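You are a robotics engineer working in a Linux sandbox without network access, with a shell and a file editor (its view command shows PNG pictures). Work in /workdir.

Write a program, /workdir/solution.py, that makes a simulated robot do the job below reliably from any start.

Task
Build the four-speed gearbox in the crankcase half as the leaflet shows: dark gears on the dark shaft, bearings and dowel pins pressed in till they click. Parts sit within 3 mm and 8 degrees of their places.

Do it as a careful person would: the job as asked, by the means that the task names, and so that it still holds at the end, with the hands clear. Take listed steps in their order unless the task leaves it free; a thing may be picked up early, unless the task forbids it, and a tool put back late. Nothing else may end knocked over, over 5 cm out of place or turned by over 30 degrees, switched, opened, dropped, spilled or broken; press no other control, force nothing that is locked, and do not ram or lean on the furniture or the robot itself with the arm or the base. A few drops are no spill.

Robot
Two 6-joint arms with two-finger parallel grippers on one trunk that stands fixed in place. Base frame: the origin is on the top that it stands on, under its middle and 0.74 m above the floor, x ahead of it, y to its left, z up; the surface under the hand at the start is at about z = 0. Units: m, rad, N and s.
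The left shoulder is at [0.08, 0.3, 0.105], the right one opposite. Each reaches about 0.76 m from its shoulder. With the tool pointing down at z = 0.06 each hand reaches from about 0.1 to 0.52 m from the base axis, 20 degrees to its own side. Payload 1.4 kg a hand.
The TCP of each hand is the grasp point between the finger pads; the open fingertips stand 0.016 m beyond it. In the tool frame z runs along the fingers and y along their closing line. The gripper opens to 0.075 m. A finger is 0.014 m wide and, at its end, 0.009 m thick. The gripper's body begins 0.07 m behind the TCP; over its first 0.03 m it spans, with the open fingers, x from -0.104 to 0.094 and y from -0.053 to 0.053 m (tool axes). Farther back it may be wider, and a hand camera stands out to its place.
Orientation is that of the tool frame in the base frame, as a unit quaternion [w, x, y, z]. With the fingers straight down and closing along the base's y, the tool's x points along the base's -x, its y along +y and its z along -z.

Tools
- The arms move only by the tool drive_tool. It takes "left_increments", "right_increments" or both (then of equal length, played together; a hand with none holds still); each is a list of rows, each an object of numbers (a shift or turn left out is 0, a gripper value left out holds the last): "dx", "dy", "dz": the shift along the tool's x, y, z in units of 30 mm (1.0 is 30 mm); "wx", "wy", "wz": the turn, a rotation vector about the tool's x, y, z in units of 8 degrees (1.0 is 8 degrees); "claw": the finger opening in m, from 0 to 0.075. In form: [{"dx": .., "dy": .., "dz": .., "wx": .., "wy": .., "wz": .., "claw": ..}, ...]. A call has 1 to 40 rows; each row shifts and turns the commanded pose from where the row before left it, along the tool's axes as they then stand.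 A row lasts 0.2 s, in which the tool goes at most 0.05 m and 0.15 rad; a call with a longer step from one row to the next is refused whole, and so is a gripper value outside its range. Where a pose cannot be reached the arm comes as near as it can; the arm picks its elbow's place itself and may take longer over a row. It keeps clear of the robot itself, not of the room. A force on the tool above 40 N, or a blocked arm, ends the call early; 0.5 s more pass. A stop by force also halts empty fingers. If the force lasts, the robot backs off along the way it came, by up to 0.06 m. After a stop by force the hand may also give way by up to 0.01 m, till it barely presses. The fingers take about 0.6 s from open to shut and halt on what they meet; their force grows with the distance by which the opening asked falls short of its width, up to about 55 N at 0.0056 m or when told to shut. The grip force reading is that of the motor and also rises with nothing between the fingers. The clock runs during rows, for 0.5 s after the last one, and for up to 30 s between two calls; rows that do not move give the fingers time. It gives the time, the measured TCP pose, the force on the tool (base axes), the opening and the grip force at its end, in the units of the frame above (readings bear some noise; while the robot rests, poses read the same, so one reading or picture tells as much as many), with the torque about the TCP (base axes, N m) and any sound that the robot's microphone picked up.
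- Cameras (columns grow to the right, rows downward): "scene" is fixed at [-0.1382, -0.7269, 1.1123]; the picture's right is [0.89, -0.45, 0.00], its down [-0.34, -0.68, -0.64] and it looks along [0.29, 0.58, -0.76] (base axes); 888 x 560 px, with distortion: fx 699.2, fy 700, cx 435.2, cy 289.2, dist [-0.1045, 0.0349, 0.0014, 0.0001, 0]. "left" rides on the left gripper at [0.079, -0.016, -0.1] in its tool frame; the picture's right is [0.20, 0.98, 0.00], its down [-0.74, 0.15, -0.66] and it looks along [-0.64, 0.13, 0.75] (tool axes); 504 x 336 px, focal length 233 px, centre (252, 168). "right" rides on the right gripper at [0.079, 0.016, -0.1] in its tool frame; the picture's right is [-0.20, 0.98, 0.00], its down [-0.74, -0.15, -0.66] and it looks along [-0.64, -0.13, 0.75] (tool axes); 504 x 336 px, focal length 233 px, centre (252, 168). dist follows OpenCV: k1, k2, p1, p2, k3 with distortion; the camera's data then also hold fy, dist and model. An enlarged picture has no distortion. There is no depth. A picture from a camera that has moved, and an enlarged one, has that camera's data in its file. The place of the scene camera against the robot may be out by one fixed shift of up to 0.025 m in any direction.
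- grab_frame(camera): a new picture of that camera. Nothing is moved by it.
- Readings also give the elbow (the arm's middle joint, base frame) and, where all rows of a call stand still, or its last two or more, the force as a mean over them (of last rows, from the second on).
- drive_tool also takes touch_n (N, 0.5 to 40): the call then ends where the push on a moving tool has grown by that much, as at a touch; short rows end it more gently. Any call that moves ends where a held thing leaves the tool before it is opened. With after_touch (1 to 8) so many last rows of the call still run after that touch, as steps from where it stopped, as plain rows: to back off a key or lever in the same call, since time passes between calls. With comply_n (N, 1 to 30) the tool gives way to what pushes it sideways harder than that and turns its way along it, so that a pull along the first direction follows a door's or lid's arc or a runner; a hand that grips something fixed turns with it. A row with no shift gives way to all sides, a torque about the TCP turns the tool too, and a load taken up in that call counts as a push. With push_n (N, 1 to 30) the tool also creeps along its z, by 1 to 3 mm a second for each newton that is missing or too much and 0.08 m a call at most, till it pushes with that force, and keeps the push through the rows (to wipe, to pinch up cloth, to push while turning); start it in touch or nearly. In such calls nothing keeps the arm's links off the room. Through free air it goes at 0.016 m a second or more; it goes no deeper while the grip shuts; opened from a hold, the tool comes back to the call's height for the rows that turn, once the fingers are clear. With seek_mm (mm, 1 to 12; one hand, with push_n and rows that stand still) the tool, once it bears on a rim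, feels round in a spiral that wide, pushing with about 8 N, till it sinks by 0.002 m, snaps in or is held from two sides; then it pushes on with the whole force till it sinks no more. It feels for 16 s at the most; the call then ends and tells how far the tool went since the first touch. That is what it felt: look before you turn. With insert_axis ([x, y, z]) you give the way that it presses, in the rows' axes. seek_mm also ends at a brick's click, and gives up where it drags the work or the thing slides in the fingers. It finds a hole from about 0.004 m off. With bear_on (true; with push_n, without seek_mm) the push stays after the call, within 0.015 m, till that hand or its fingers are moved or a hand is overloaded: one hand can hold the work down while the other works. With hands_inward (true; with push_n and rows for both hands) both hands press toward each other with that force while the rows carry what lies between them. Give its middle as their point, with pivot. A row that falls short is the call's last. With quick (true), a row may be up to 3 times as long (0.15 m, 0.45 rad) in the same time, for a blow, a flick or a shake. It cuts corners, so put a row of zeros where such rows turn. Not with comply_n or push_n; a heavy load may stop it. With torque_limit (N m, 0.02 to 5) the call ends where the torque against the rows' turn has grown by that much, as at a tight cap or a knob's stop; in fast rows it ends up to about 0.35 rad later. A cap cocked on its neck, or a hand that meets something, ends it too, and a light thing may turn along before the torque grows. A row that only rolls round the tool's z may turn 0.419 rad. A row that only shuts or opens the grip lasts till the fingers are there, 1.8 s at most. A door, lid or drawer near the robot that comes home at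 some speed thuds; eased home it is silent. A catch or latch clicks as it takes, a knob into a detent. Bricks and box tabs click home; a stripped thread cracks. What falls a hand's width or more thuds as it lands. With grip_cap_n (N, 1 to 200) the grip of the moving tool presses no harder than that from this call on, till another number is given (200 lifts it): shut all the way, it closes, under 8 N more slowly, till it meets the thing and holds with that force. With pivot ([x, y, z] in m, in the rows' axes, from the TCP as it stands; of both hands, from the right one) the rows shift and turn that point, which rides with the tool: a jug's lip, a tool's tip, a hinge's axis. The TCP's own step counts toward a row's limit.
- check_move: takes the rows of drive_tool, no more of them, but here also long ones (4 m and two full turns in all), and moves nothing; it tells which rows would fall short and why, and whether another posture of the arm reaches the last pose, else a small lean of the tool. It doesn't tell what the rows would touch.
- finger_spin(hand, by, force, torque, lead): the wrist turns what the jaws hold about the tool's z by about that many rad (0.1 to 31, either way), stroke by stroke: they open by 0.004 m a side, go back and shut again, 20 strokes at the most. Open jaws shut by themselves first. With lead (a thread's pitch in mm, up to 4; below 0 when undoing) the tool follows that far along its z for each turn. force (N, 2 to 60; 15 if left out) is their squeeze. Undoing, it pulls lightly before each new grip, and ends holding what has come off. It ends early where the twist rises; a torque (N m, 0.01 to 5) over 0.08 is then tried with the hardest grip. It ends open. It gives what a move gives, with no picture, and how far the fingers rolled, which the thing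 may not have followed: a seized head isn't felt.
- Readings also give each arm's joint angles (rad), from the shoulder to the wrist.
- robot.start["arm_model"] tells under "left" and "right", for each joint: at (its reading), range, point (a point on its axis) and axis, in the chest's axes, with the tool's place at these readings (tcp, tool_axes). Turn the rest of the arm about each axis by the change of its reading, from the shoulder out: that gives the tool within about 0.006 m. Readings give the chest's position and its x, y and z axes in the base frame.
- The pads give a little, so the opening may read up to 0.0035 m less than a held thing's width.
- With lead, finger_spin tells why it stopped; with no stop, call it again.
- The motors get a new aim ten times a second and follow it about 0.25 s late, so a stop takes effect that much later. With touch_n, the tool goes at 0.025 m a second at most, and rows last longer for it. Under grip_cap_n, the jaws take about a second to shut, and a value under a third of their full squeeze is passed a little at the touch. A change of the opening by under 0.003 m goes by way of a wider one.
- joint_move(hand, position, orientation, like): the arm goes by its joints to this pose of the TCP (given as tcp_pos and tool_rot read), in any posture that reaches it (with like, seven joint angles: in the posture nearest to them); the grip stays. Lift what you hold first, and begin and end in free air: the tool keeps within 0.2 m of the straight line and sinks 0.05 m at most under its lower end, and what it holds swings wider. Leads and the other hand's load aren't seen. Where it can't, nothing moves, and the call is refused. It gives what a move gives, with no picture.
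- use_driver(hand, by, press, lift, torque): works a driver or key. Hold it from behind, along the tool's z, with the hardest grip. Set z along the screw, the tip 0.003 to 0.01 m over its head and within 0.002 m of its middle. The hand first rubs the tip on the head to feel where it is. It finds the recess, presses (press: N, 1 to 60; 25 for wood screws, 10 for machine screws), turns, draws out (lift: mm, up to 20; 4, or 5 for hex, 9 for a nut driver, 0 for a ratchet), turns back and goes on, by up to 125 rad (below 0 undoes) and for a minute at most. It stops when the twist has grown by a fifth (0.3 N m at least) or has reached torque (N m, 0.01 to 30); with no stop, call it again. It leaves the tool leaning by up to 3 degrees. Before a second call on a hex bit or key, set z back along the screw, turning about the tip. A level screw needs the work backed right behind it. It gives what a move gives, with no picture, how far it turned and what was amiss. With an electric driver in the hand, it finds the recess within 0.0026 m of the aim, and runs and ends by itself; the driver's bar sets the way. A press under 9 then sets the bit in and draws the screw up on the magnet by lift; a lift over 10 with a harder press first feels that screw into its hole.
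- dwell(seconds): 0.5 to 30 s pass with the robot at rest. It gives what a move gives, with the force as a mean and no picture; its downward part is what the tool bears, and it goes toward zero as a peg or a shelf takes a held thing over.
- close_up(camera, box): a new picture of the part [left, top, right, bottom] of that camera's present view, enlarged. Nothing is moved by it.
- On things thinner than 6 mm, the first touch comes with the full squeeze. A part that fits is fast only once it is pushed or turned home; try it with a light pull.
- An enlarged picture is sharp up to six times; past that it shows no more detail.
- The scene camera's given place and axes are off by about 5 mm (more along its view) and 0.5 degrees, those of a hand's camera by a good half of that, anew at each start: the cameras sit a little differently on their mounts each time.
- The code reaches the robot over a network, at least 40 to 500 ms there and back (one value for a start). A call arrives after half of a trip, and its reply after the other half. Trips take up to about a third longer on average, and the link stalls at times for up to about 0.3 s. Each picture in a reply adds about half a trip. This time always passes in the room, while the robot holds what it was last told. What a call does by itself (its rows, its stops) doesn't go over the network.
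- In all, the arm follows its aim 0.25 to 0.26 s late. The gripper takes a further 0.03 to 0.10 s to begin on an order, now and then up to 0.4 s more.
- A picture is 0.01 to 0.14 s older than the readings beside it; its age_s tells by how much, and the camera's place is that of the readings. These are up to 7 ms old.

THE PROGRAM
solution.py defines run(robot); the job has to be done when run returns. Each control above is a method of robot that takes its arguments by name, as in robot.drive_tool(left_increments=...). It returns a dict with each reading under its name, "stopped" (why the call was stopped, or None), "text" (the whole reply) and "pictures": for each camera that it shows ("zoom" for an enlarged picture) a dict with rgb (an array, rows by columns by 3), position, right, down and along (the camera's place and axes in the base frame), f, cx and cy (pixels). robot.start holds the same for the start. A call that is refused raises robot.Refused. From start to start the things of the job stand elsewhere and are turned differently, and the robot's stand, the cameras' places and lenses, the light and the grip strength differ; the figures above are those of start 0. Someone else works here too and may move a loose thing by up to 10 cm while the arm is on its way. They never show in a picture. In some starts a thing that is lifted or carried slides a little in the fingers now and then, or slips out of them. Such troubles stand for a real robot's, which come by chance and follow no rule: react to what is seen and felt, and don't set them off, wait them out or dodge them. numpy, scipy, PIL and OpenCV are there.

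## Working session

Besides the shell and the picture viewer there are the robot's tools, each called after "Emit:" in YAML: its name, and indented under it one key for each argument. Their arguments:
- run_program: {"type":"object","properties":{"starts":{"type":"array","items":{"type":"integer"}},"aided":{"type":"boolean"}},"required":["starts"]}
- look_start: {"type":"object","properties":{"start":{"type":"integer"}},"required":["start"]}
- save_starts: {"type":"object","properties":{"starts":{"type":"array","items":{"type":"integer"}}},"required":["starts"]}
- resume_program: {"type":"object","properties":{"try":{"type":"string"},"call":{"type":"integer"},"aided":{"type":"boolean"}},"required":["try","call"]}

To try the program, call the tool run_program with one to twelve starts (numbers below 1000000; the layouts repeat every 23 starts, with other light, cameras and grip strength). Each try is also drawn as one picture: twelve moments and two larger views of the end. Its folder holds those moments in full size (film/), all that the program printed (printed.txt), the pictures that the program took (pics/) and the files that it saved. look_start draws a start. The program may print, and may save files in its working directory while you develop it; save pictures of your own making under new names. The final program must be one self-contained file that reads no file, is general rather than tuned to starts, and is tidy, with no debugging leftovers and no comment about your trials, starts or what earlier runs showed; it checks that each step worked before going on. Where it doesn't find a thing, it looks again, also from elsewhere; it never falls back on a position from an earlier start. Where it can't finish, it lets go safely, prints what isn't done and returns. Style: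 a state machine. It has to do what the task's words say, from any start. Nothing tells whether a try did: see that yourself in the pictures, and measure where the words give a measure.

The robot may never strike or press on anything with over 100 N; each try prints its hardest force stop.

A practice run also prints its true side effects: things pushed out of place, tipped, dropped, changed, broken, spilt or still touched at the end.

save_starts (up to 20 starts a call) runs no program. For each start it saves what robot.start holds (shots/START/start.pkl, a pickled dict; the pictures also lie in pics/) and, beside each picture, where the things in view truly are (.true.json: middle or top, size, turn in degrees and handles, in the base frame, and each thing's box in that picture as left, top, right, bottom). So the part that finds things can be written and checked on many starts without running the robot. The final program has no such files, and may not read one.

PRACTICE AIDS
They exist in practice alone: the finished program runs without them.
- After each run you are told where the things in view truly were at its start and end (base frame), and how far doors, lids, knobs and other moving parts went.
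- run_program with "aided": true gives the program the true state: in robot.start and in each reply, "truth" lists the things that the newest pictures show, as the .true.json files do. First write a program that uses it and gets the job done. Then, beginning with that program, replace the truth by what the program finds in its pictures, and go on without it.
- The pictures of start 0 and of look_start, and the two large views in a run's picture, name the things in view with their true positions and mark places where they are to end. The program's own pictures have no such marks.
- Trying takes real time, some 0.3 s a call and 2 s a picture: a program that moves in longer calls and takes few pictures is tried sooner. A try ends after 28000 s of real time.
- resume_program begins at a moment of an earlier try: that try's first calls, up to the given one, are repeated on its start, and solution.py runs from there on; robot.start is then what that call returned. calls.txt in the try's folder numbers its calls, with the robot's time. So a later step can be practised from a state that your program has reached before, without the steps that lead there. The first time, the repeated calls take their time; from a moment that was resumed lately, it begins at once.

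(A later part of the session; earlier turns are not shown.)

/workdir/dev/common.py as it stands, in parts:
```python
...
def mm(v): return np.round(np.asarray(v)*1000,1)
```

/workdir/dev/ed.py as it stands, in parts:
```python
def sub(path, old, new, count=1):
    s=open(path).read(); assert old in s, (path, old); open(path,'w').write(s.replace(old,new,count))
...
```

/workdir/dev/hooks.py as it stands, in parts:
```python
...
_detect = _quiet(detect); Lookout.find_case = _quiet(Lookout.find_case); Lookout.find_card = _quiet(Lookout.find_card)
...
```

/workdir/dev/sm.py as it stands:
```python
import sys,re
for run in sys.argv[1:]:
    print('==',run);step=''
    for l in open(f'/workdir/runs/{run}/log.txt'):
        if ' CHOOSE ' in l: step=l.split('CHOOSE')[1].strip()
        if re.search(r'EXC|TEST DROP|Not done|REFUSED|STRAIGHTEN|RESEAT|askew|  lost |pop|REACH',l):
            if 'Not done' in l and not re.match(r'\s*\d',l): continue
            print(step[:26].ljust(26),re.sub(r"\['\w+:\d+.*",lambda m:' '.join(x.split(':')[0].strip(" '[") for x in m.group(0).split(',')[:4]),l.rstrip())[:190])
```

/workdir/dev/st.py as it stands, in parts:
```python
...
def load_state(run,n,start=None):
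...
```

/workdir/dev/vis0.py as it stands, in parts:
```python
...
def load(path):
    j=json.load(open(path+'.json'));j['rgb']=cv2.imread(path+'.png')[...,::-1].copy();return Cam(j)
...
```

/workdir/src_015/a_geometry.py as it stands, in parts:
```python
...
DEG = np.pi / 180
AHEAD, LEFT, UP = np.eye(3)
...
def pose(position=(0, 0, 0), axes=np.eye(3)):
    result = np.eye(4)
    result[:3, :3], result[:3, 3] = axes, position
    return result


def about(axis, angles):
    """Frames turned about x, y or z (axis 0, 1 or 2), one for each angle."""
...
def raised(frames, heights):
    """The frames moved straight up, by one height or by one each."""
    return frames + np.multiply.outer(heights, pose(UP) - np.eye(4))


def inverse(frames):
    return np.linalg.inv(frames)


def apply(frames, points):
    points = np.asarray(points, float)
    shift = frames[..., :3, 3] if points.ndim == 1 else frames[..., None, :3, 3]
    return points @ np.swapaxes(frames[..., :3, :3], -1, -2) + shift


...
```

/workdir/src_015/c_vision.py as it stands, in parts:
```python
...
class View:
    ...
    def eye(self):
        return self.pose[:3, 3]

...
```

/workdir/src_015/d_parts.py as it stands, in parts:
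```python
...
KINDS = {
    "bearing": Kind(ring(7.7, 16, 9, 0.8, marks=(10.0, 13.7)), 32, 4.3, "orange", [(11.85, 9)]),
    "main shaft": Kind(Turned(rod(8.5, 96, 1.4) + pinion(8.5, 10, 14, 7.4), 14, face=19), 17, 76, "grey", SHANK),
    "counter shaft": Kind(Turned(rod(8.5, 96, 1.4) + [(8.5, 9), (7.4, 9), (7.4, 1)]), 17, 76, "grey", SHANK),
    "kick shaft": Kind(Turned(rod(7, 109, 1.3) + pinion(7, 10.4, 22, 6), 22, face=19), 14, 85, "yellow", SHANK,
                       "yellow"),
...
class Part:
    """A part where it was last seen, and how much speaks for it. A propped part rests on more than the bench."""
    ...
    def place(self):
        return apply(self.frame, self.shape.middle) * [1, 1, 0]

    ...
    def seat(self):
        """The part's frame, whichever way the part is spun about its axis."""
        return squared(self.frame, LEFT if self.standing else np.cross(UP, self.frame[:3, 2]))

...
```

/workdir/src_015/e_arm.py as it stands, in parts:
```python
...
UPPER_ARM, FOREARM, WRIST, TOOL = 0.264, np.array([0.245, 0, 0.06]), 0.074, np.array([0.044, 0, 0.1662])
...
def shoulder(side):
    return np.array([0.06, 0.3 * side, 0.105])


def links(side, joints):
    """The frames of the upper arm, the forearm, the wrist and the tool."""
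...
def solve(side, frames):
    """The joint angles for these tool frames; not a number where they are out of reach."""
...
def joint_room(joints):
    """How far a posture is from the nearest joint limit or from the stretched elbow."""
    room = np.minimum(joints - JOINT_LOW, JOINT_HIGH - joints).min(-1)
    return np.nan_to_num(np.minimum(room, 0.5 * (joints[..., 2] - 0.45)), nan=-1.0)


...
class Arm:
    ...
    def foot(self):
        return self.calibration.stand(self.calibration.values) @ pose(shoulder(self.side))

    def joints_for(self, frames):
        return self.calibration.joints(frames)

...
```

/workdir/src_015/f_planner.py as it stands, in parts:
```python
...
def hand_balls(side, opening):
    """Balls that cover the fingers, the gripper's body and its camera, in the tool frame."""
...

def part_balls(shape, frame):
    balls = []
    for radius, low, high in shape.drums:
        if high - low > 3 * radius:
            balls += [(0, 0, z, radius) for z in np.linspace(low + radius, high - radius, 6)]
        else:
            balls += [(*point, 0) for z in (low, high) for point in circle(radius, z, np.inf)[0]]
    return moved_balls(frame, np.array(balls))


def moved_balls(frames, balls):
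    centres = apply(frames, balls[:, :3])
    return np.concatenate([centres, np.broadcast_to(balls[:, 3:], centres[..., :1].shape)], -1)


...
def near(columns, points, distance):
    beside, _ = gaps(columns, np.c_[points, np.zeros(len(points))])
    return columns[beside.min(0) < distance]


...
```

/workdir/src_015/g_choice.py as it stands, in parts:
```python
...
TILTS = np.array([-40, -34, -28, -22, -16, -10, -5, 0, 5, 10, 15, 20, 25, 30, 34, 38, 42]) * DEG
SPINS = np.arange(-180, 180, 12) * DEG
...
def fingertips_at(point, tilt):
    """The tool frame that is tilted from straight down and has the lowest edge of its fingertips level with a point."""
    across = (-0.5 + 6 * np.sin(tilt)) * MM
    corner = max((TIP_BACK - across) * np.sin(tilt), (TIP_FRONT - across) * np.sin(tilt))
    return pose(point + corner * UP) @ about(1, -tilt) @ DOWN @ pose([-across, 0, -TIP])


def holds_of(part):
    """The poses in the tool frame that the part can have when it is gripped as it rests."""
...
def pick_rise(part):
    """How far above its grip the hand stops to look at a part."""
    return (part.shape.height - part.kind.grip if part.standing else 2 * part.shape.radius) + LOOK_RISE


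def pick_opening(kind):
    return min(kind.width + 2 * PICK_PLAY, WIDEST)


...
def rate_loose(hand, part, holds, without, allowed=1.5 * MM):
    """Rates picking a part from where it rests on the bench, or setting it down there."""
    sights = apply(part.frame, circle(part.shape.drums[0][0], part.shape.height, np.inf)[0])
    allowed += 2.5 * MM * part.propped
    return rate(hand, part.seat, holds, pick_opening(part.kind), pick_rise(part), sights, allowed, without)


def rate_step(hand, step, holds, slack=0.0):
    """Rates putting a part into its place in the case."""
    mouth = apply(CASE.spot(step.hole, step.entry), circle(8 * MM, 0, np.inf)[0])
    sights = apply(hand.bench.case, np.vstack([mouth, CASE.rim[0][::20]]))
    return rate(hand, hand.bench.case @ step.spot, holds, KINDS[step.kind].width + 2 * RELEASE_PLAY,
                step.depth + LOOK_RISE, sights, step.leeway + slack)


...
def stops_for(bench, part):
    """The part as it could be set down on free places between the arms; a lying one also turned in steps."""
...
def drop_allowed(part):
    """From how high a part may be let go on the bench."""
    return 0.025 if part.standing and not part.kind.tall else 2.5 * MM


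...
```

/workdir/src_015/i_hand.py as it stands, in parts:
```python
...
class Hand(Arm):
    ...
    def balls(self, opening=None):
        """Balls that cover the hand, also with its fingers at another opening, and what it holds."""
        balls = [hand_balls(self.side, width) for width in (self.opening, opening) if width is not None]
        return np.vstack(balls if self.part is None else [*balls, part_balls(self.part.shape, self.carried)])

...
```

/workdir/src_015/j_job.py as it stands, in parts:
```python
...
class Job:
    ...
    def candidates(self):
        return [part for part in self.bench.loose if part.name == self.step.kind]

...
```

View /workdir/dev/a.png

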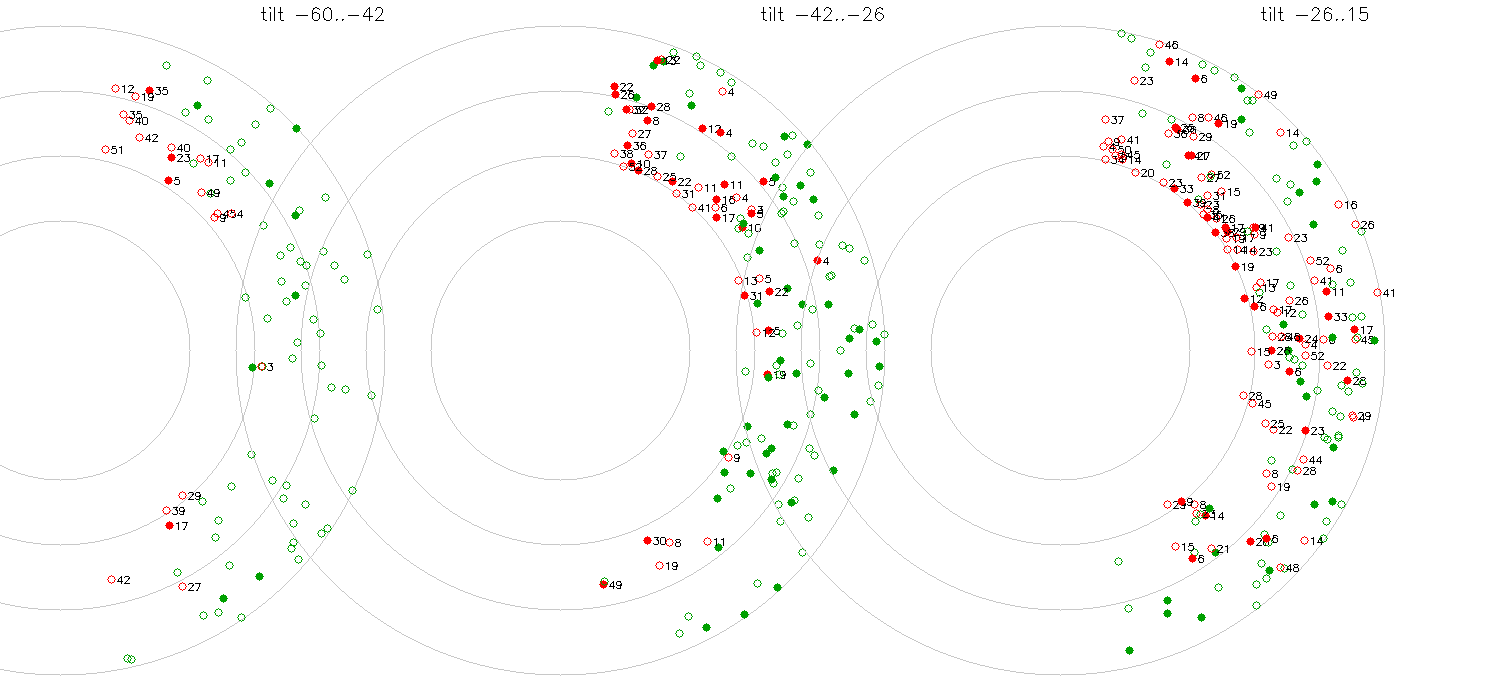

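```bash
cd /workdir/dev; grep -n "blue dark" ../runs/015_start5/log.txt | head -8 | cut -c1-420; tail -3 ../runs/015_start5/log.txt | cut -c1-300; python3 - <<'E'
from st import *
run='015_start5'
job=load_state(run,10);print([mm(h.foot[:3,3]) for h in job.hands],mm(job.bench.case[:3,3]))
for f in sorted(glob.glob(f'/workdir/runs/{run}/ov/*_detect.pkl')):
    d=pickle.load(open(f,'rb'))
    for t in d[7] or []:
        if t['name']=='blue-ringed dark gear': print(f[-15:],t['centre'],t['foot_top_z'])
E
ls ../runs/015_start5/pics | head -30
```

```text
2:   5   10.5   case [352.4  98.7   0. ] card [540.1  91.7   0. ] missing ['bearing', 'main shaft', 'counter shaft', 'kick shaft', 'white bright gear', 'red bright gear', 'red dark gear', 'yellow bright gear', 'yellow dark gear', 'blue bright gear', 'blue dark gear', 'spacer ring', 'bronze bush', 'shift drum', 'dowel pin']
30:  56  220.2   detect 55 2 5s blue dark gear [104. 378.] 139; spacer ring [273. 436.] 67
36:  68  244.5    bearing [502. 197.] 226; bearing [ 163. -259.] 76; main shaft [455. -61.] 124; counter shaft [ 454. -116.] 131; kick shaft [ 244. -147.] 206; white bright gear [118.  81.] 209; red bright gear [351. 315.] 239; red dark gear [420. 274.] 107; yellow bright gear [458. 357.] 204; yellow dark gear [281. 432.] 131; blue bright gear [216. 118.] 273; blue dark gear [104. 378.] 139; spacer ring [305. -54.] 1
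307: 332  645.5   rival blue dark gear 0 own 279
346: 361  690.6   rival blue dark gear 0 own 183
386: 390  736.9   rival blue dark gear 0 own 237
421: 424  781.6 CHOOSE ('blue dark gear', 'main')
426: 431  808.6 CHOOSE ('blue dark gear', 'main')
Not don
 456  922.2 calib left [ -9.9 -11.    6.4  -7.5 -10.3 -10.3] [ 9.7 22.8 18.  16.8 14.5 15.3] [-0.1  0.6  0.4  2.4 -1.2  1.2  0.1  0.4  0.1 -0.1 -0.1  0.1  0.4] [ 4.6  1.1 -2.8] [ 0.2 -1.2  0. ]
 456  922.2 calib right [-2.6 -2.5 -3.9 -2.7 -1.3 -1.2] [ 6.8 19.6 16.4 12.9  8.5  8.2] [ 0.2  0.  -0.   0.   1.1 -2.9 -0.1  0.4 -0.1 -0.3  0.1  0.1  0.7] [-8.8  0.  -1.6] [-0.1 -0.5  0.1]
[array([ 64.6, 301.1, 102.2]), array([  51.2, -300. ,  103.4])] [352.4  98.7   0. ]
0006_detect.pkl [0.119, 0.376, 0.008] [0.0, 0.015]
0008_detect.pkl [0.119, 0.376, 0.008] [0.0, 0.015]
0010_detect.pkl [0.119, 0.376, 0.008] [0.0, 0.015]
0011_detect.pkl [0.119, 0.376, 0.008] [0.0, 0.015]
0012_detect.pkl [0.119, 0.376, 0.008] [0.0, 0.015]
0013_detect.pkl [0.119, 0.376, 0.008] [0.0, 0.015]
0016_detect.pkl [0.119, 0.376, 0.008] [0.0, 0.015]
0017_detect.pkl [0.119, 0.376, 0.008] [0.0, 0.015]
0019_detect.pkl [0.119, 0.376, 0.008] [0.0, 0.015]
0022_detect.pkl [0.119, 0.376, 0.008] [0.0, 0.015]
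0023_detect.pkl [0.119, 0.376, 0.008] [0.0, 0.015]
0024_detect.pkl [0.119, 0.376, 0.008] [0.0, 0.015]
0029_detect.pkl [0.119, 0.376, 0.008] [0.0, 0.015]
0030_detect.pkl [0.119, 0.376, 0.008] [0.0, 0.015]
0033_detect.pkl [0.119, 0.376, 0.008] [0.0, 0.015]
0036_detect.pkl [0.119, 0.376, 0.008] [0.0, 0.015]
0037_detect.pkl [0.119, 0.376, 0.008] [0.0, 0.015]
0038_detect.pkl [0.119, 0.376, 0.008] [0.0, 0.015]
0046_detect.pkl [0.119, 0.376, 0.008] [0.0, 0.015]
0055_detect.pkl [0.119, 0.376, 0.008] [0.0, 0.015]
0058_detect.pkl [0.119, 0.376, 0.008] [0.0, 0.015]
0061_detect.pkl [0.119, 0.376, 0.008] [0.0, 0.015]
0063_detect.pkl [0.119, 0.376, 0.008] [0.0, 0.015]
0067_detect.pkl [0.119, 0.376, 0.008] [0.0, 0.015]
000_left.json
000_left.png
000_right.json
000_right.png
000_scene.json
000_scene.png
005_scene.json
005_scene.png
006_zoom.json
006_zoom.png
007_scene.json
007_scene.png
008_zoom.json
008_zoom.png
009_zoom.json
009_zoom.png
011_zoom.json
011_zoom.png
012_zoom.json
012_zoom.png
014_zoom.json
014_zoom.png
015_zoom.json
015_zoom.png
017_zoom.json
017_zoom.png
019_zoom.json
019_zoom.png
024_zoom.json
024_zoom.png
```

```bash
cd /workdir/dev; cat > w5.py <<'E'
from st import *
from scipy.optimize import differential_evolution
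S,F=pickle.load(open('/tmp/near.pkl','rb'))
s=np.array([x[-1] for x in S]);ok=s==0
P=[moved_balls(links(1,x[5])[-1],hand_balls(1,x[0]))-[.06,.3,0,0] for x in S]
A=np.vstack([p for p,o in zip(P,ok) if o])*1000
print('min dx of ok balls; rows z, cols dy')
ys=np.arange(-150,151,15);print('   ',ys)
for z in range(0,180,15):
    print(f'{z:3d}',np.array([ (A[m,0]-A[m,3]).min() if (m:=(A[:,2]>=z)&(A[:,2]<z+15)&(abs(A[:,1]-y)<7.5)).any() else 999 for y in ys]).astype(int))
E
python3 w5.py
```

```text
min dx of ok balls; rows z, cols dy
    [-150 -135 -120 -105  -90  -75  -60  -45  -30  -15    0   15   30   45   60   75   90  105  120  135  150]
  0 [24 13  7 32 46 47 52 52 67 49 48 57 58 39 43 52 49 -5 -2  3  6]
 15 [17  6  7 16 48 45 48 57 58 54 52 51 49 43 43 45 45 -5 -5 -2  3]
 30 [ 3 -3  9 33 40 51 49 51 54 50 54 54 44 49 50 45 30 29 -7 -2  0]
 45 [ -2  -5   6  31  37  45  46  47  49  48  54  51  41  45  47 -72 -70  23 -10 -11 -64]
 60 [  0   5  23  30  29  38  50  50  49  52  67  55  59  51  44 -90 -89 -87 -86 -84 -83]
 75 [  -9    0    4    1   -1    2   27   43   51   58   55   59   56   49   30 -106  -76 -114 -110 -104  -94]
 90 [  12   -4    6    0    0    9   27   45   56   59   57   54   57   43   26  -64  -93 -100 -125 -118 -107]
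105 [   1   -4  -20  -12   -2    7   17   43   56   64   62   58   59   41  -30  -76  -94 -103  -98  -88  -79]
120 [ -32  -21  -35  -41  -27  -24  -54   34   39   55   51   52   46   42  -16  -64  -86 -101 -110  -90  -70]
135 [ -52  -45  -44  -43  -41  -41    2   26   46   52   58   56   46   36  -12  -57  -71  -60 -107  -73  -86]
150 [ -33  -41  -30  -48  -11  -34  -22   -4   40   51   54   46   38   12  -28  -74  -84  -82 -133  -78 -109]
165 [ -51  -48  -54  -61  -51  -32    6  -18   35   46   54   46   31    8  -52  -51  -85  -48  -61 -173 -127]
```

```bash
cd /workdir/dev; grep -n "drum" ../runs/015_start11/log.txt | cut -c1-200 | tail -22 | head -8; cat > w6.py <<'E'
from st import *
job=load_state('015_start11',16);h=job.hands[1];part=job.candidates()[0];b=job.bench
print(mm(part.place),mm(h.foot[:3,3]),[ (p.name,mm(p.place[:2])) for p in b.loose])
holds=holds_of(part);seats=part.seat@about(2,SPINS);frames=seats@inverse(holds)[:,None]
r0=joint_room(h.joints_for(frames));r1=joint_room(h.joints_for(raised(frames,pick_rise(part))))
r=rate_loose(h,part,holds,part)
for t,a,c,k in zip(TILTS,r0,r1,r.cost): print(round(np.degrees(t)),a.max().round(2),c.max().round(2),k.min().round(1))
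for st in stops_for(b,part):
    print(mm(st.place),[rate_loose(x,st,holds,part,drop_allowed(st)).cost.min(1).round(1) for x in job.hands][1])
print([rate_step(x,job.step,holds).cost.min(1).round(1) for x in job.hands])
E
python3 w6.py
```

```text
2:   5   10.9   case [ 351.5 -384.8    0. ] card [ 538.5 -369.7    0. ] missing ['bearing', 'main shaft', 'counter shaft', 'kick shaft', 'white bright gear', 'red bright gear', 'red dark gear', 'yello
8:  13   10.9   detect 12 15 133s shift drum [ 437. -778.] 121; bronze bush [ 351. -632.] 118; main shaft [ 459. -533.] 116; counter shaft [ 462. -588.] 113; bronze bush [ 352. -556.] 64
32:  59  237.8    bearing [ 170. -382.] 202; bearing [ 228. -546.] 193; main shaft [ 459. -533.] 121; counter shaft [ 462. -588.] 113; kick shaft [ 280. -736.] 136; white bright gear [355.   3.] 216; 
99: 111  326.2    bearing [ 178. -389.] 147; main shaft [ 459. -533.] 121; counter shaft [ 462. -588.] 113; kick shaft [ 280. -736.] 136; white bright gear [355.   3.] 216; red bright gear [ 494. -320
618: 555 1088.0    bronze bush [ 352. -556.] 125; bronze bush [ 351. -633.] 108; shift drum [ 437. -778.] 121; dowel pin [ 188. -336.] 36; dowel pin [ 275. -689.] 30
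689: 610 1175.8 CHOOSE ('shift drum', 'drum')
691: 610 1175.8 CHOOSE ('shift drum', 'drum')
693: 612 1184.3   detect 612 1 32s shift drum [ 438. -780.] 108
[ 436.9 -777.9    0. ] [  54.2 -286.4  103.8] [('shift drum', array([ 436.9, -777.9])), ('dowel pin', array([ 188.1, -336.5])), ('dowel pin', array([ 275.3, -689.3]))]
-40 -0.27 -0.27 inf
-34 -0.25 -0.49 inf
-28 -0.48 -0.52 inf
-22 -0.71 -1.0 inf
-16 -1.0 -1.0 inf
-10 -1.0 -1.0 inf
-5 -1.0 -1.0 inf
0 -1.0 -1.0 inf
5 -1.0 -1.0 inf
10 -1.0 -1.0 inf
15 -1.0 -1.0 inf
20 -1.0 -1.0 inf
25 -1.0 -1.0 inf
30 -1.0 -1.0 inf
34 -1.0 -1.0 inf
38 -0.03 -1.0 inf
42 0.17 -1.0 inf
[180.  -46.8   0. ] [0.7 0.6 0.5 0.4 0.4 0.3 0.2 0.1 0.1 0.1 0.1 0.1 0.2 0.3 0.5 0.7 0.8]
[244.  -46.8   0. ] [0.7 0.6 0.5 0.5 0.4 0.3 0.3 0.1 0.  0.  0.  0.  0.  0.1 0.2 0.4 0.6]
[196.  -94.8   0. ] [0.7 0.6 0.5 0.4 0.4 0.3 0.1 0.1 0.  0.  0.1 0.1 0.3 0.5 0.7 0.9 1. ]
[array([inf, inf, inf, inf, inf, inf, inf, inf, inf, inf, inf, inf, inf, inf, inf, inf, inf]), array([ inf,  inf,  inf,  inf,  inf,  inf,  5.4,  1.9,  2.1,  2.8,  3.2,  4.3,  5.4,  6.6,  8.1, 10.6, 24.4])]
```

```bash
cd /workdir/dev; cat > w7.py <<'E'
from st import *
rs=np.arange(0.45,0.78,0.002);tl=[25,30,34,38,42,46,50,54,58,62,66]
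print(' '*18,tl)
for name in ('bearing','white bright gear','bronze bush','dowel pin','shift drum','kick shaft','main shaft'):
    k=KINDS[name];out=[]
    for t in tl:
        f=np.array([pose([0.06+r,0.3,0])@fingertips_at(k.grip*UP,t*DEG) for r in rs]);p=Part(name,np.eye(4))
        ok=(joint_room(solve(1,f))>0.03)&(joint_room(solve(1,raised(f,pick_rise(p))))>0.03)
        B=moved_balls(f[0],hand_balls(1,pick_opening(k)));low=(B[:,2]-B[:,3]).min()
        out.append(f'{rs[ok].max()*1000:.0f}/{low*1000:.0f}' if ok.any() else '-')
    print(f'{name:18s}',*out)
E
python3 w7.py
```

```text
                   [25, 30, 34, 38, 42, 46, 50, 54, 58, 62, 66]
bearing            564/4 588/4 608/4 626/4 644/5 662/5 680/5 696/3 712/-8 726/-18 740/-28
white bright gear  562/3 586/3 606/3 624/3 642/3 660/3 678/3 694/1 710/-9 726/-20 738/-30
bronze bush        562/3 586/3 606/3 624/3 644/3 662/3 678/3 696/1 710/-9 726/-19 738/-29
dowel pin          560/13 584/13 602/13 622/13 640/13 658/13 676/13 694/11 710/1 724/-9 738/-19
shift drum         532/52 556/52 576/52 596/52 616/52 636/52 656/52 674/50 692/40 708/30 724/20
kick shaft         514/85 540/85 560/85 582/85 602/85 622/85 642/85 662/83 680/73 698/63 714/53
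main shaft         522/76 548/76 568/76 588/76 608/76 630/76 648/76 668/74 686/64 702/54 718/44
```

```bash
cd /workdir/dev; grep -n "dowel" ../runs/015_start8/log.txt | grep -E "detect|plan|lost|CHOOSE" | cut -c1-330 | head -40; grep -E "SEARCH|EXC" ../runs/015_start8/log.txt | cut -c1-150
```

```text
5:   7   10.5   detect 6 15 151s kick shaft [ 152. -544.] 161; shift drum [ 310. -700.] 144; bronze bush [ 260. -575.] 112; bearing [ 228. -663.] 98; spacer ring [ 302. -521.] 90; bronze bush [ 234. -472.] 89; dowel pin [ 346. -474.] 38
6:   9   10.5   detect 8 15 134s yellow bright gear [ 258. -163.] 217; blue dark gear [ 113. -113.] 161; bearing [ 194. -218.] 97; bronze bush [ 234. -471.] 95; dowel pin [ 346. -474.] 37; dowel pin [ 276. -331.] 20
8:  11   10.5   detect 11 15 112s main shaft [ 457. -441.] 121; counter shaft [ 455. -497.] 109; dowel pin [ 346. -474.] 35
9:  12   10.5   detect 12 15 86s yellow dark gear [ 487. -265.] 141; main shaft [ 457. -441.] 108; spacer ring [ 477. -375.] 94; red dark gear [ 477. -134.] 93; dowel pin [ 346. -474.] 38
689: 596 1037.7 CHOOSE ('dowel pin', 'near pin')
732: 635 1084.3 CHOOSE ('dowel pin', 'far pin')
738: 643 1109.1   detect 642 1 25s dowel pin PROPPED [ 277. -329.] 32
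739: 643 1109.1   lost dowel pin []
742: 643 1109.1 CHOOSE ('dowel pin', 'far pin')
751: 653 1137.5 CHOOSE ('dowel pin', 'far pin')
753: 653 1137.5 CHOOSE ('dowel pin', 'far pin')
755: 653 1137.5 CHOOSE ('dowel pin', 'far pin')
757: 659 1157.1   detect 656 1 69s dowel pin PROPPED [ 277. -328.] 29
760: 680 1230.3   detect 675 1 94s dowel pin PROPPED [ 275. -329.] 25
761: 688 1260.7   detect 682 1 69s dowel pin PROPPED [ 275. -332.] 23; dowel pin LYING PROPPED [ 369. -290.] 21
762: 695 1287.3   detect 690 1 65s dowel pin LYING PROPPED [ 475. -406.] 24; dowel pin LYING PROPPED [ 461. -390.] 24; dowel pin PROPPED [ 277. -328.] 22
763: 695 1287.3   lost dowel pin []
766: 695 1287.3 CHOOSE ('dowel pin', 'far pin')
776: 713 1339.4 CHOOSE ('dowel pin', 'far pin')
778: 713 1339.4 CHOOSE ('dowel pin', 'far pin')
780: 713 1339.4 CHOOSE ('dowel pin', 'far pin')
782: 722 1356.2   detect 716 1 72s dowel pin PROPPED [ 277. -329.] 28
784: 736 1406.2   detect 730 1 78s dowel pin PROPPED [ 278. -330.] 20
785: 744 1435.6   detect 738 1 77s dowel pin PROPPED [ 276. -329.] 28
786: 753 1465.1   detect 746 1 105s dowel pin PROPPED [ 274. -330.] 26; dowel pin LYING PROPPED [ 369. -288.] 20
787: 759 1502.9   detect 755 1 100s dowel pin LYING PROPPED [ 466. -397.] 23; dowel pin LYING PROPPED [ 477. -409.] 22; dowel pin PROPPED [ 277. -330.] 22
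788: 759 1502.9   lost dowel pin []
791: 759 1502.9 CHOOSE ('dowel pin', 'far pin')
793: 759 1502.9 CHOOSE ('dowel pin', 'far pin')
795: 767 1548.9   detect 761 1 84s dowel pin PROPPED [ 392. -357.] 27
798: 792 1649.0   detect 785 1 80s dowel pin PROPPED [ 276. -329.] 29
799: 802 1679.3   detect 794 1 62s dowel pin PROPPED [ 274. -331.] 27
800: 808 1707.7   detect 804 1 68s dowel pin LYING PROPPED [ 477. -408.] 22; dowel pin PROPPED [ 277. -329.] 21
801: 808 1707.7   lost dowel pin []
804: 808 1707.7 CHOOSE ('dowel pin', 'far pin')
   5   10.5 SEARCH 
 575 1013.1   EXC Interrupted('the shaft sticks') ['insert:2276']
 639 1101.0 SEARCH 
 649 1133.0   EXC Interrupted('something holds the hand back') ['grasp:2135', 'line:2578', 'line:975', 'follow:2588', 'follow:955', 'check_free:966']
 653 1137.5 SEARCH 
 709 1334.9   EXC Interrupted('something holds the hand back') ['grasp:2137', 'line:2578', 'line:975', 'follow:2588', 'follow:955', 'check_free:966']
 713 1339.4 SEARCH 
 759 1502.9 SEARCH 
 818 1748.2   EXC Unseen('the part between the fingers') ['grasp:2139']
```

```bash
cd /workdir; python3 dev/sm.py 015_start0 015_start2 015_start6 | cut -c1-230 | head -120
```

```text
== 015_start0
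('bearing', 'main')         137  473.7   TEST DROP [340.5  49.1  79.4]
('bearing', 'main')         139  476.3   EXC Interrupted('the part has slipped out') carry travel follow grip
('bearing', 'main')         147  485.1   lost bearing ['[ 252. -108.    5.] tilt 0']
('bearing', 'counter')      195  583.5   TEST DROP [374.3 112.1  80.7]
('bearing', 'counter')      197  586.4   EXC Interrupted('the part has slipped out') carry travel follow grip
('bearing', 'counter')      208  595.7   lost bearing ['[360. 142.  31.] tilt 0']
('counter shaft', 'counter  289  774.9   TEST DROP [442.6 -16.4 200.6]
('counter shaft', 'counter  291  777.3   EXC Interrupted('the part has slipped out') carry travel follow grip
('counter shaft', 'counter  302  832.7   lost counter shaft ['[377. -72.   9.] tilt 90']
('white bright gear', 'cou  357  928.6   TEST DROP [445.6 212.5 122.8]
('white bright gear', 'cou  359  931.2   EXC Interrupted('the part has slipped out') carry travel follow grip
('white bright gear', 'cou  367  939.4   lost white bright gear ['[466. 262.   8.] tilt 180']
('white bright gear', 'cou  374  974.7   lost white bright gear ['[466. 262.   8.] tilt 180']
('white bright gear', 'cou  399 1144.3   lost white bright gear ['[466. 262.   8.] tilt 180']
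('white bright gear', 'cou  407 1175.7   lost white bright gear ['[466. 262.   8.] tilt 180']
('white bright gear', 'cou  416 1229.1   EXC Unseen('the part between the fingers') grasp
('white bright gear', 'cou  428 1259.8   lost white bright gear ['[466. 262.   8.] tilt 180']
('white bright gear', 'cou  439 1326.0   EXC Unseen('the part between the fingers') grasp
('white bright gear', 'cou  452 1365.5   lost white bright gear ['[466. 262.   8.] tilt 180']
('white bright gear', 'cou  483 1611.4   lost white bright gear ['[466. 262.   8.] tilt 180']
('white bright gear', 'cou  497 1705.4   lost white bright gear ['[466. 262.   8.] tilt 180']
('white bright gear', 'cou  513 1789.7   lost white bright gear ['[466. 262.   8.] tilt 180']
('white bright gear', 'cou  514 1798.8 Not done: white bright gear (counter) is not in place.
== 015_start2
('bearing', 'counter')      105  323.1   TEST DROP [ 316.6 -244.3   79.3]
('bearing', 'counter')      107  325.3   EXC Interrupted('the part has slipped out') carry travel follow grip
('bearing', 'counter')      117  334.6   lost bearing ['[ 338. -251.   36.] tilt 155']
('main shaft', 'main')      185  482.3   TEST DROP [ 398.9 -327.    78.7]
('main shaft', 'main')      187  484.5   EXC Interrupted('the part has slipped out') carry travel follow grip
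('main shaft', 'main')      222  716.0   lost main shaft ['[ 383. -278.   41.] tilt 82']
('main shaft', 'main')      247  966.6   lost main shaft ['[ 383. -278.   41.] tilt 82']
('main shaft', 'main')      278 1222.8   lost main shaft ['[ 383. -278.   41.] tilt 82']
('main shaft', 'main')      287 1280.9   EXC Unseen('the part between the fingers') grasp
('main shaft', 'main')      373 2154.1   lost main shaft ['[ 383. -278.   41.] tilt 82']
('main shaft', 'main')      479 3396.2   lost main shaft ['[ 383. -278.   41.] tilt 82']
('main shaft', 'main')      488 3444.1   EXC Unseen('the part between the fingers') grasp
('main shaft', 'main')      567 4283.8   lost main shaft ['[ 383. -278.   41.] tilt 82']
('main shaft', 'main')      733 6191.7   lost main shaft ['[ 383. -278.   41.] tilt 82']
('main shaft', 'main')      734 6227.9 Not done: main shaft (main) is not in place.
== 015_start6
('bearing', 'main')          35  180.1   TEST DROP [ 354.8 -289.2   79.9]
('bearing', 'main')          37  182.3   EXC Interrupted('the part has slipped out') carry travel follow grip
('bearing', 'main')          51  201.7   lost bearing ['[ 334. -273.   35.] tilt 18']
('white bright gear', 'cou  199  479.1   TEST DROP [ 456.3 -244.9  114.3]
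('white bright gear', 'cou  201  481.5   EXC Interrupted('the part has slipped out') carry travel follow grip
('white bright gear', 'cou  211  522.8   lost white bright gear ['[ 449. -234.   48.] tilt 90']
('white bright gear', 'cou  219  551.3   lost white bright gear ['[ 449. -234.   48.] tilt 90']
('white bright gear', 'cou  228  605.7   EXC Unseen('the part between the fingers') grasp
('white bright gear', 'cou  239  634.3   lost white bright gear ['[ 449. -234.   48.] tilt 90']
('white bright gear', 'cou  257  760.5   lost white bright gear ['[ 449. -234.   48.] tilt 90']
('white bright gear', 'cou  278  935.8   lost white bright gear ['[ 449. -234.   48.] tilt 90']
('white bright gear', 'cou  295 1047.6   lost white bright gear ['[ 449. -234.   48.] tilt 90']
('white bright gear', 'cou  316 1236.6   lost white bright gear ['[ 449. -234.   48.] tilt 90']
('white bright gear', 'cou  323 1290.8   lost white bright gear ['[ 449. -234.   48.] tilt 90']
('white bright gear', 'cou  332 1337.3   lost white bright gear ['[ 449. -234.   48.] tilt 90']
('white bright gear', 'cou  341 1389.6   EXC Unseen('the part between the fingers') grasp
('white bright gear', 'cou  347 1403.7 Not done: white bright gear (counter) is not in place.
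```

```bash
cd /workdir/dev; cat > w8.py <<'E'
from st import *
from scipy.optimize import differential_evolution
S,F=pickle.load(open('/tmp/near.pkl','rb'))
s=np.array([x[-1] for x in S]);ok=s==0
P=np.array([moved_balls(links(1,x[5])[-1],hand_balls(1,x[0]))-[.06,.3,0,0] for x in S])*1000
U=[]
for x,p in zip(S,P):
    L=links(1,x[5])[0];B=moved_balls(inverse(L)@links(1,x[5])[-1],hand_balls(1,x[0]))*1000;U.append(B)
U=np.array(U);loc=hand_balls(1,.055);cam=loc[:,0]>0.07;fing=loc[:,2]>-0.06;body=~cam&~fing
def feats(v):
    hx,hy,top,R,H,Ru,Rc,ex=v
    box=np.linalg.norm(np.maximum(np.abs(P[...,:3]-[0,0,0])-[hx,hy,top],0),axis=-1)-P[...,3]-10
    col=np.hypot(np.hypot(P[...,0],P[...,1]),np.maximum(P[...,2]-H,0))-R-P[...,3]
    up=np.hypot(np.hypot(U[...,0],U[...,1]),np.maximum(-U[...,2],0))-U[...,3]-Ru
    e=ex*body+Rc*cam
    return np.stack([(box-e).min(1),(col-e).min(1),(up-e).min(1)],1)
def loss(v):
    m=feats(v).min(1);return np.mean(1/(1+np.exp(np.clip(np.where(ok,m,-m)/1.5,-30,30))))
r=differential_evolution(loss,[(25,50),(80,120),(30,100),(30,70),(60,160),(25,60),(-15,15),(-15,15)],maxiter=25,popsize=8,seed=1,polish=False)
print(r.x.round(1),r.fun);f=feats(r.x);m=f.min(1)
print('ok but predicted bad',np.sum(ok&(m<0)),np.percentile(m[ok],[0,1,5]).round(1),'bad but predicted ok',np.sum(~ok&(m>0)),np.percentile(m[~ok],[90,95,99,100]).round(1),np.bincount(f[~ok].argmin(1)))
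E
time python3 w8.py
```

```text
[ 30.5  87.7  52.8  45.7 159.5  50.  -11.4  -8.1] 0.08325845723376679
ok but predicted bad 26 [-7.3 -2.5 -0. ] bad but predicted ok 35 [-0.6  0.9  4.6 10.4] [178  18 281]
real	1m54.848s
user	1m42.855s
sys	0m11.581s
```

```bash
cd /workdir/dev; cat ed.py; python3 - <<'E'
from ed import *
sub('/workdir/src/f_planner.py','''def part_balls(''','''def self_room(side, joints, balls):
    """How much nearer to the bases and to its own upper arm the robot would let a hand come in these postures."""
    upper, _, _, tool = links(side, joints)
    points = apply(tool, balls[:, :3])
    bases = np.maximum(np.abs(np.abs(points) - shoulder(1) * [1, 1, 0]) - [0.031, 0.088, 0.053], 0)
    beside = apply(inverse(upper), points)
    beside[..., 2] -= np.clip(beside[..., 2], 0, UPPER_ARM)
    return (np.minimum(np.linalg.norm(bases, axis=-1) - 0.01, np.linalg.norm(beside, axis=-1) - 0.044) - balls[:, 3]).min(-1)


def part_balls(''')
E
cat > w9.py <<'E'
from st import *
for run,n,name,true in (('015_start5',10,'blue dark gear',(.1114,.3727)),('015_start9',6,'red dark gear',None),('015_start10',17,'dowel pin',None)):
    job=load_state(run,n);parts=[p for p in job.bench.loose if p.name==name]
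    part=min(parts,key=lambda p:p.place[0]);h=job.hands[int(part.place[1]<0)]
    for pl in (None,true)[:1+(true is not None)]:
        if pl: part.frame[:2,3]=pl
        holds=holds_of(part);frames=part.seat@about(2,SPINS)@inverse(holds)[:,None];B=hand_balls(h.side,pick_opening(part.kind))
        q0,q1=h.joints_for(frames),h.joints_for(raised(frames,pick_rise(part)))
        ok=np.minimum(joint_room(q0),joint_room(q1))>0.03
        s0,s1=self_room(h.side,np.nan_to_num(q0),B),self_room(h.side,np.nan_to_num(q1),B);s=np.where(ok,np.minimum(s0,s1),-1)
        print(run,mm(part.place),[(round(np.degrees(t)),round(np.degrees(SPINS[r.argmax()])),round(r.max()*1000)) for t,r in zip(TILTS[:9],s)])
E
python3 w9.py
```

```text
def sub(path, old, new, count=1):
    s=open(path).read(); assert old in s, (path, old); open(path,'w').write(s.replace(old,new,count))
def cut(path, start, end, new):
    s=open(path).read(); a=s.index(start); b=s.index(end,a) if end else len(s); open(path,'w').write(s[:a]+new+s[b:])
015_start5 [103.6 378.4   0. ] [(-40, 48, 3), (-34, 60, -2), (-28, 0, -3), (-22, 0, -3), (-16, 0, -3), (-10, 0, -4), (-5, 12, -4), (0, 12, -7), (5, 96, -10)]
015_start5 [111.4 372.7   0. ] [(-40, 36, 2), (-34, -12, -1), (-28, -12, -1), (-22, -12, 0), (-16, -12, -3), (-10, 0, -1), (-5, 0, -5), (0, 12, -9), (5, 84, -10)]
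015_start9 [163.5 346.    0. ] [(-40, 48, 22), (-34, 48, 21), (-28, 60, 19), (-22, 60, 19), (-16, 60, 17), (-10, 60, 15), (-5, 60, 12), (0, 60, 7), (5, 60, -1)]
015_start10 [ 131.9 -328.     0. ] [(-40, -60, 12), (-34, -60, 11), (-28, -72, 8), (-22, -72, 8), (-16, -72, 8), (-10, -72, 7), (-5, -72, 7), (0, -72, 4), (5, -72, -3)]
```

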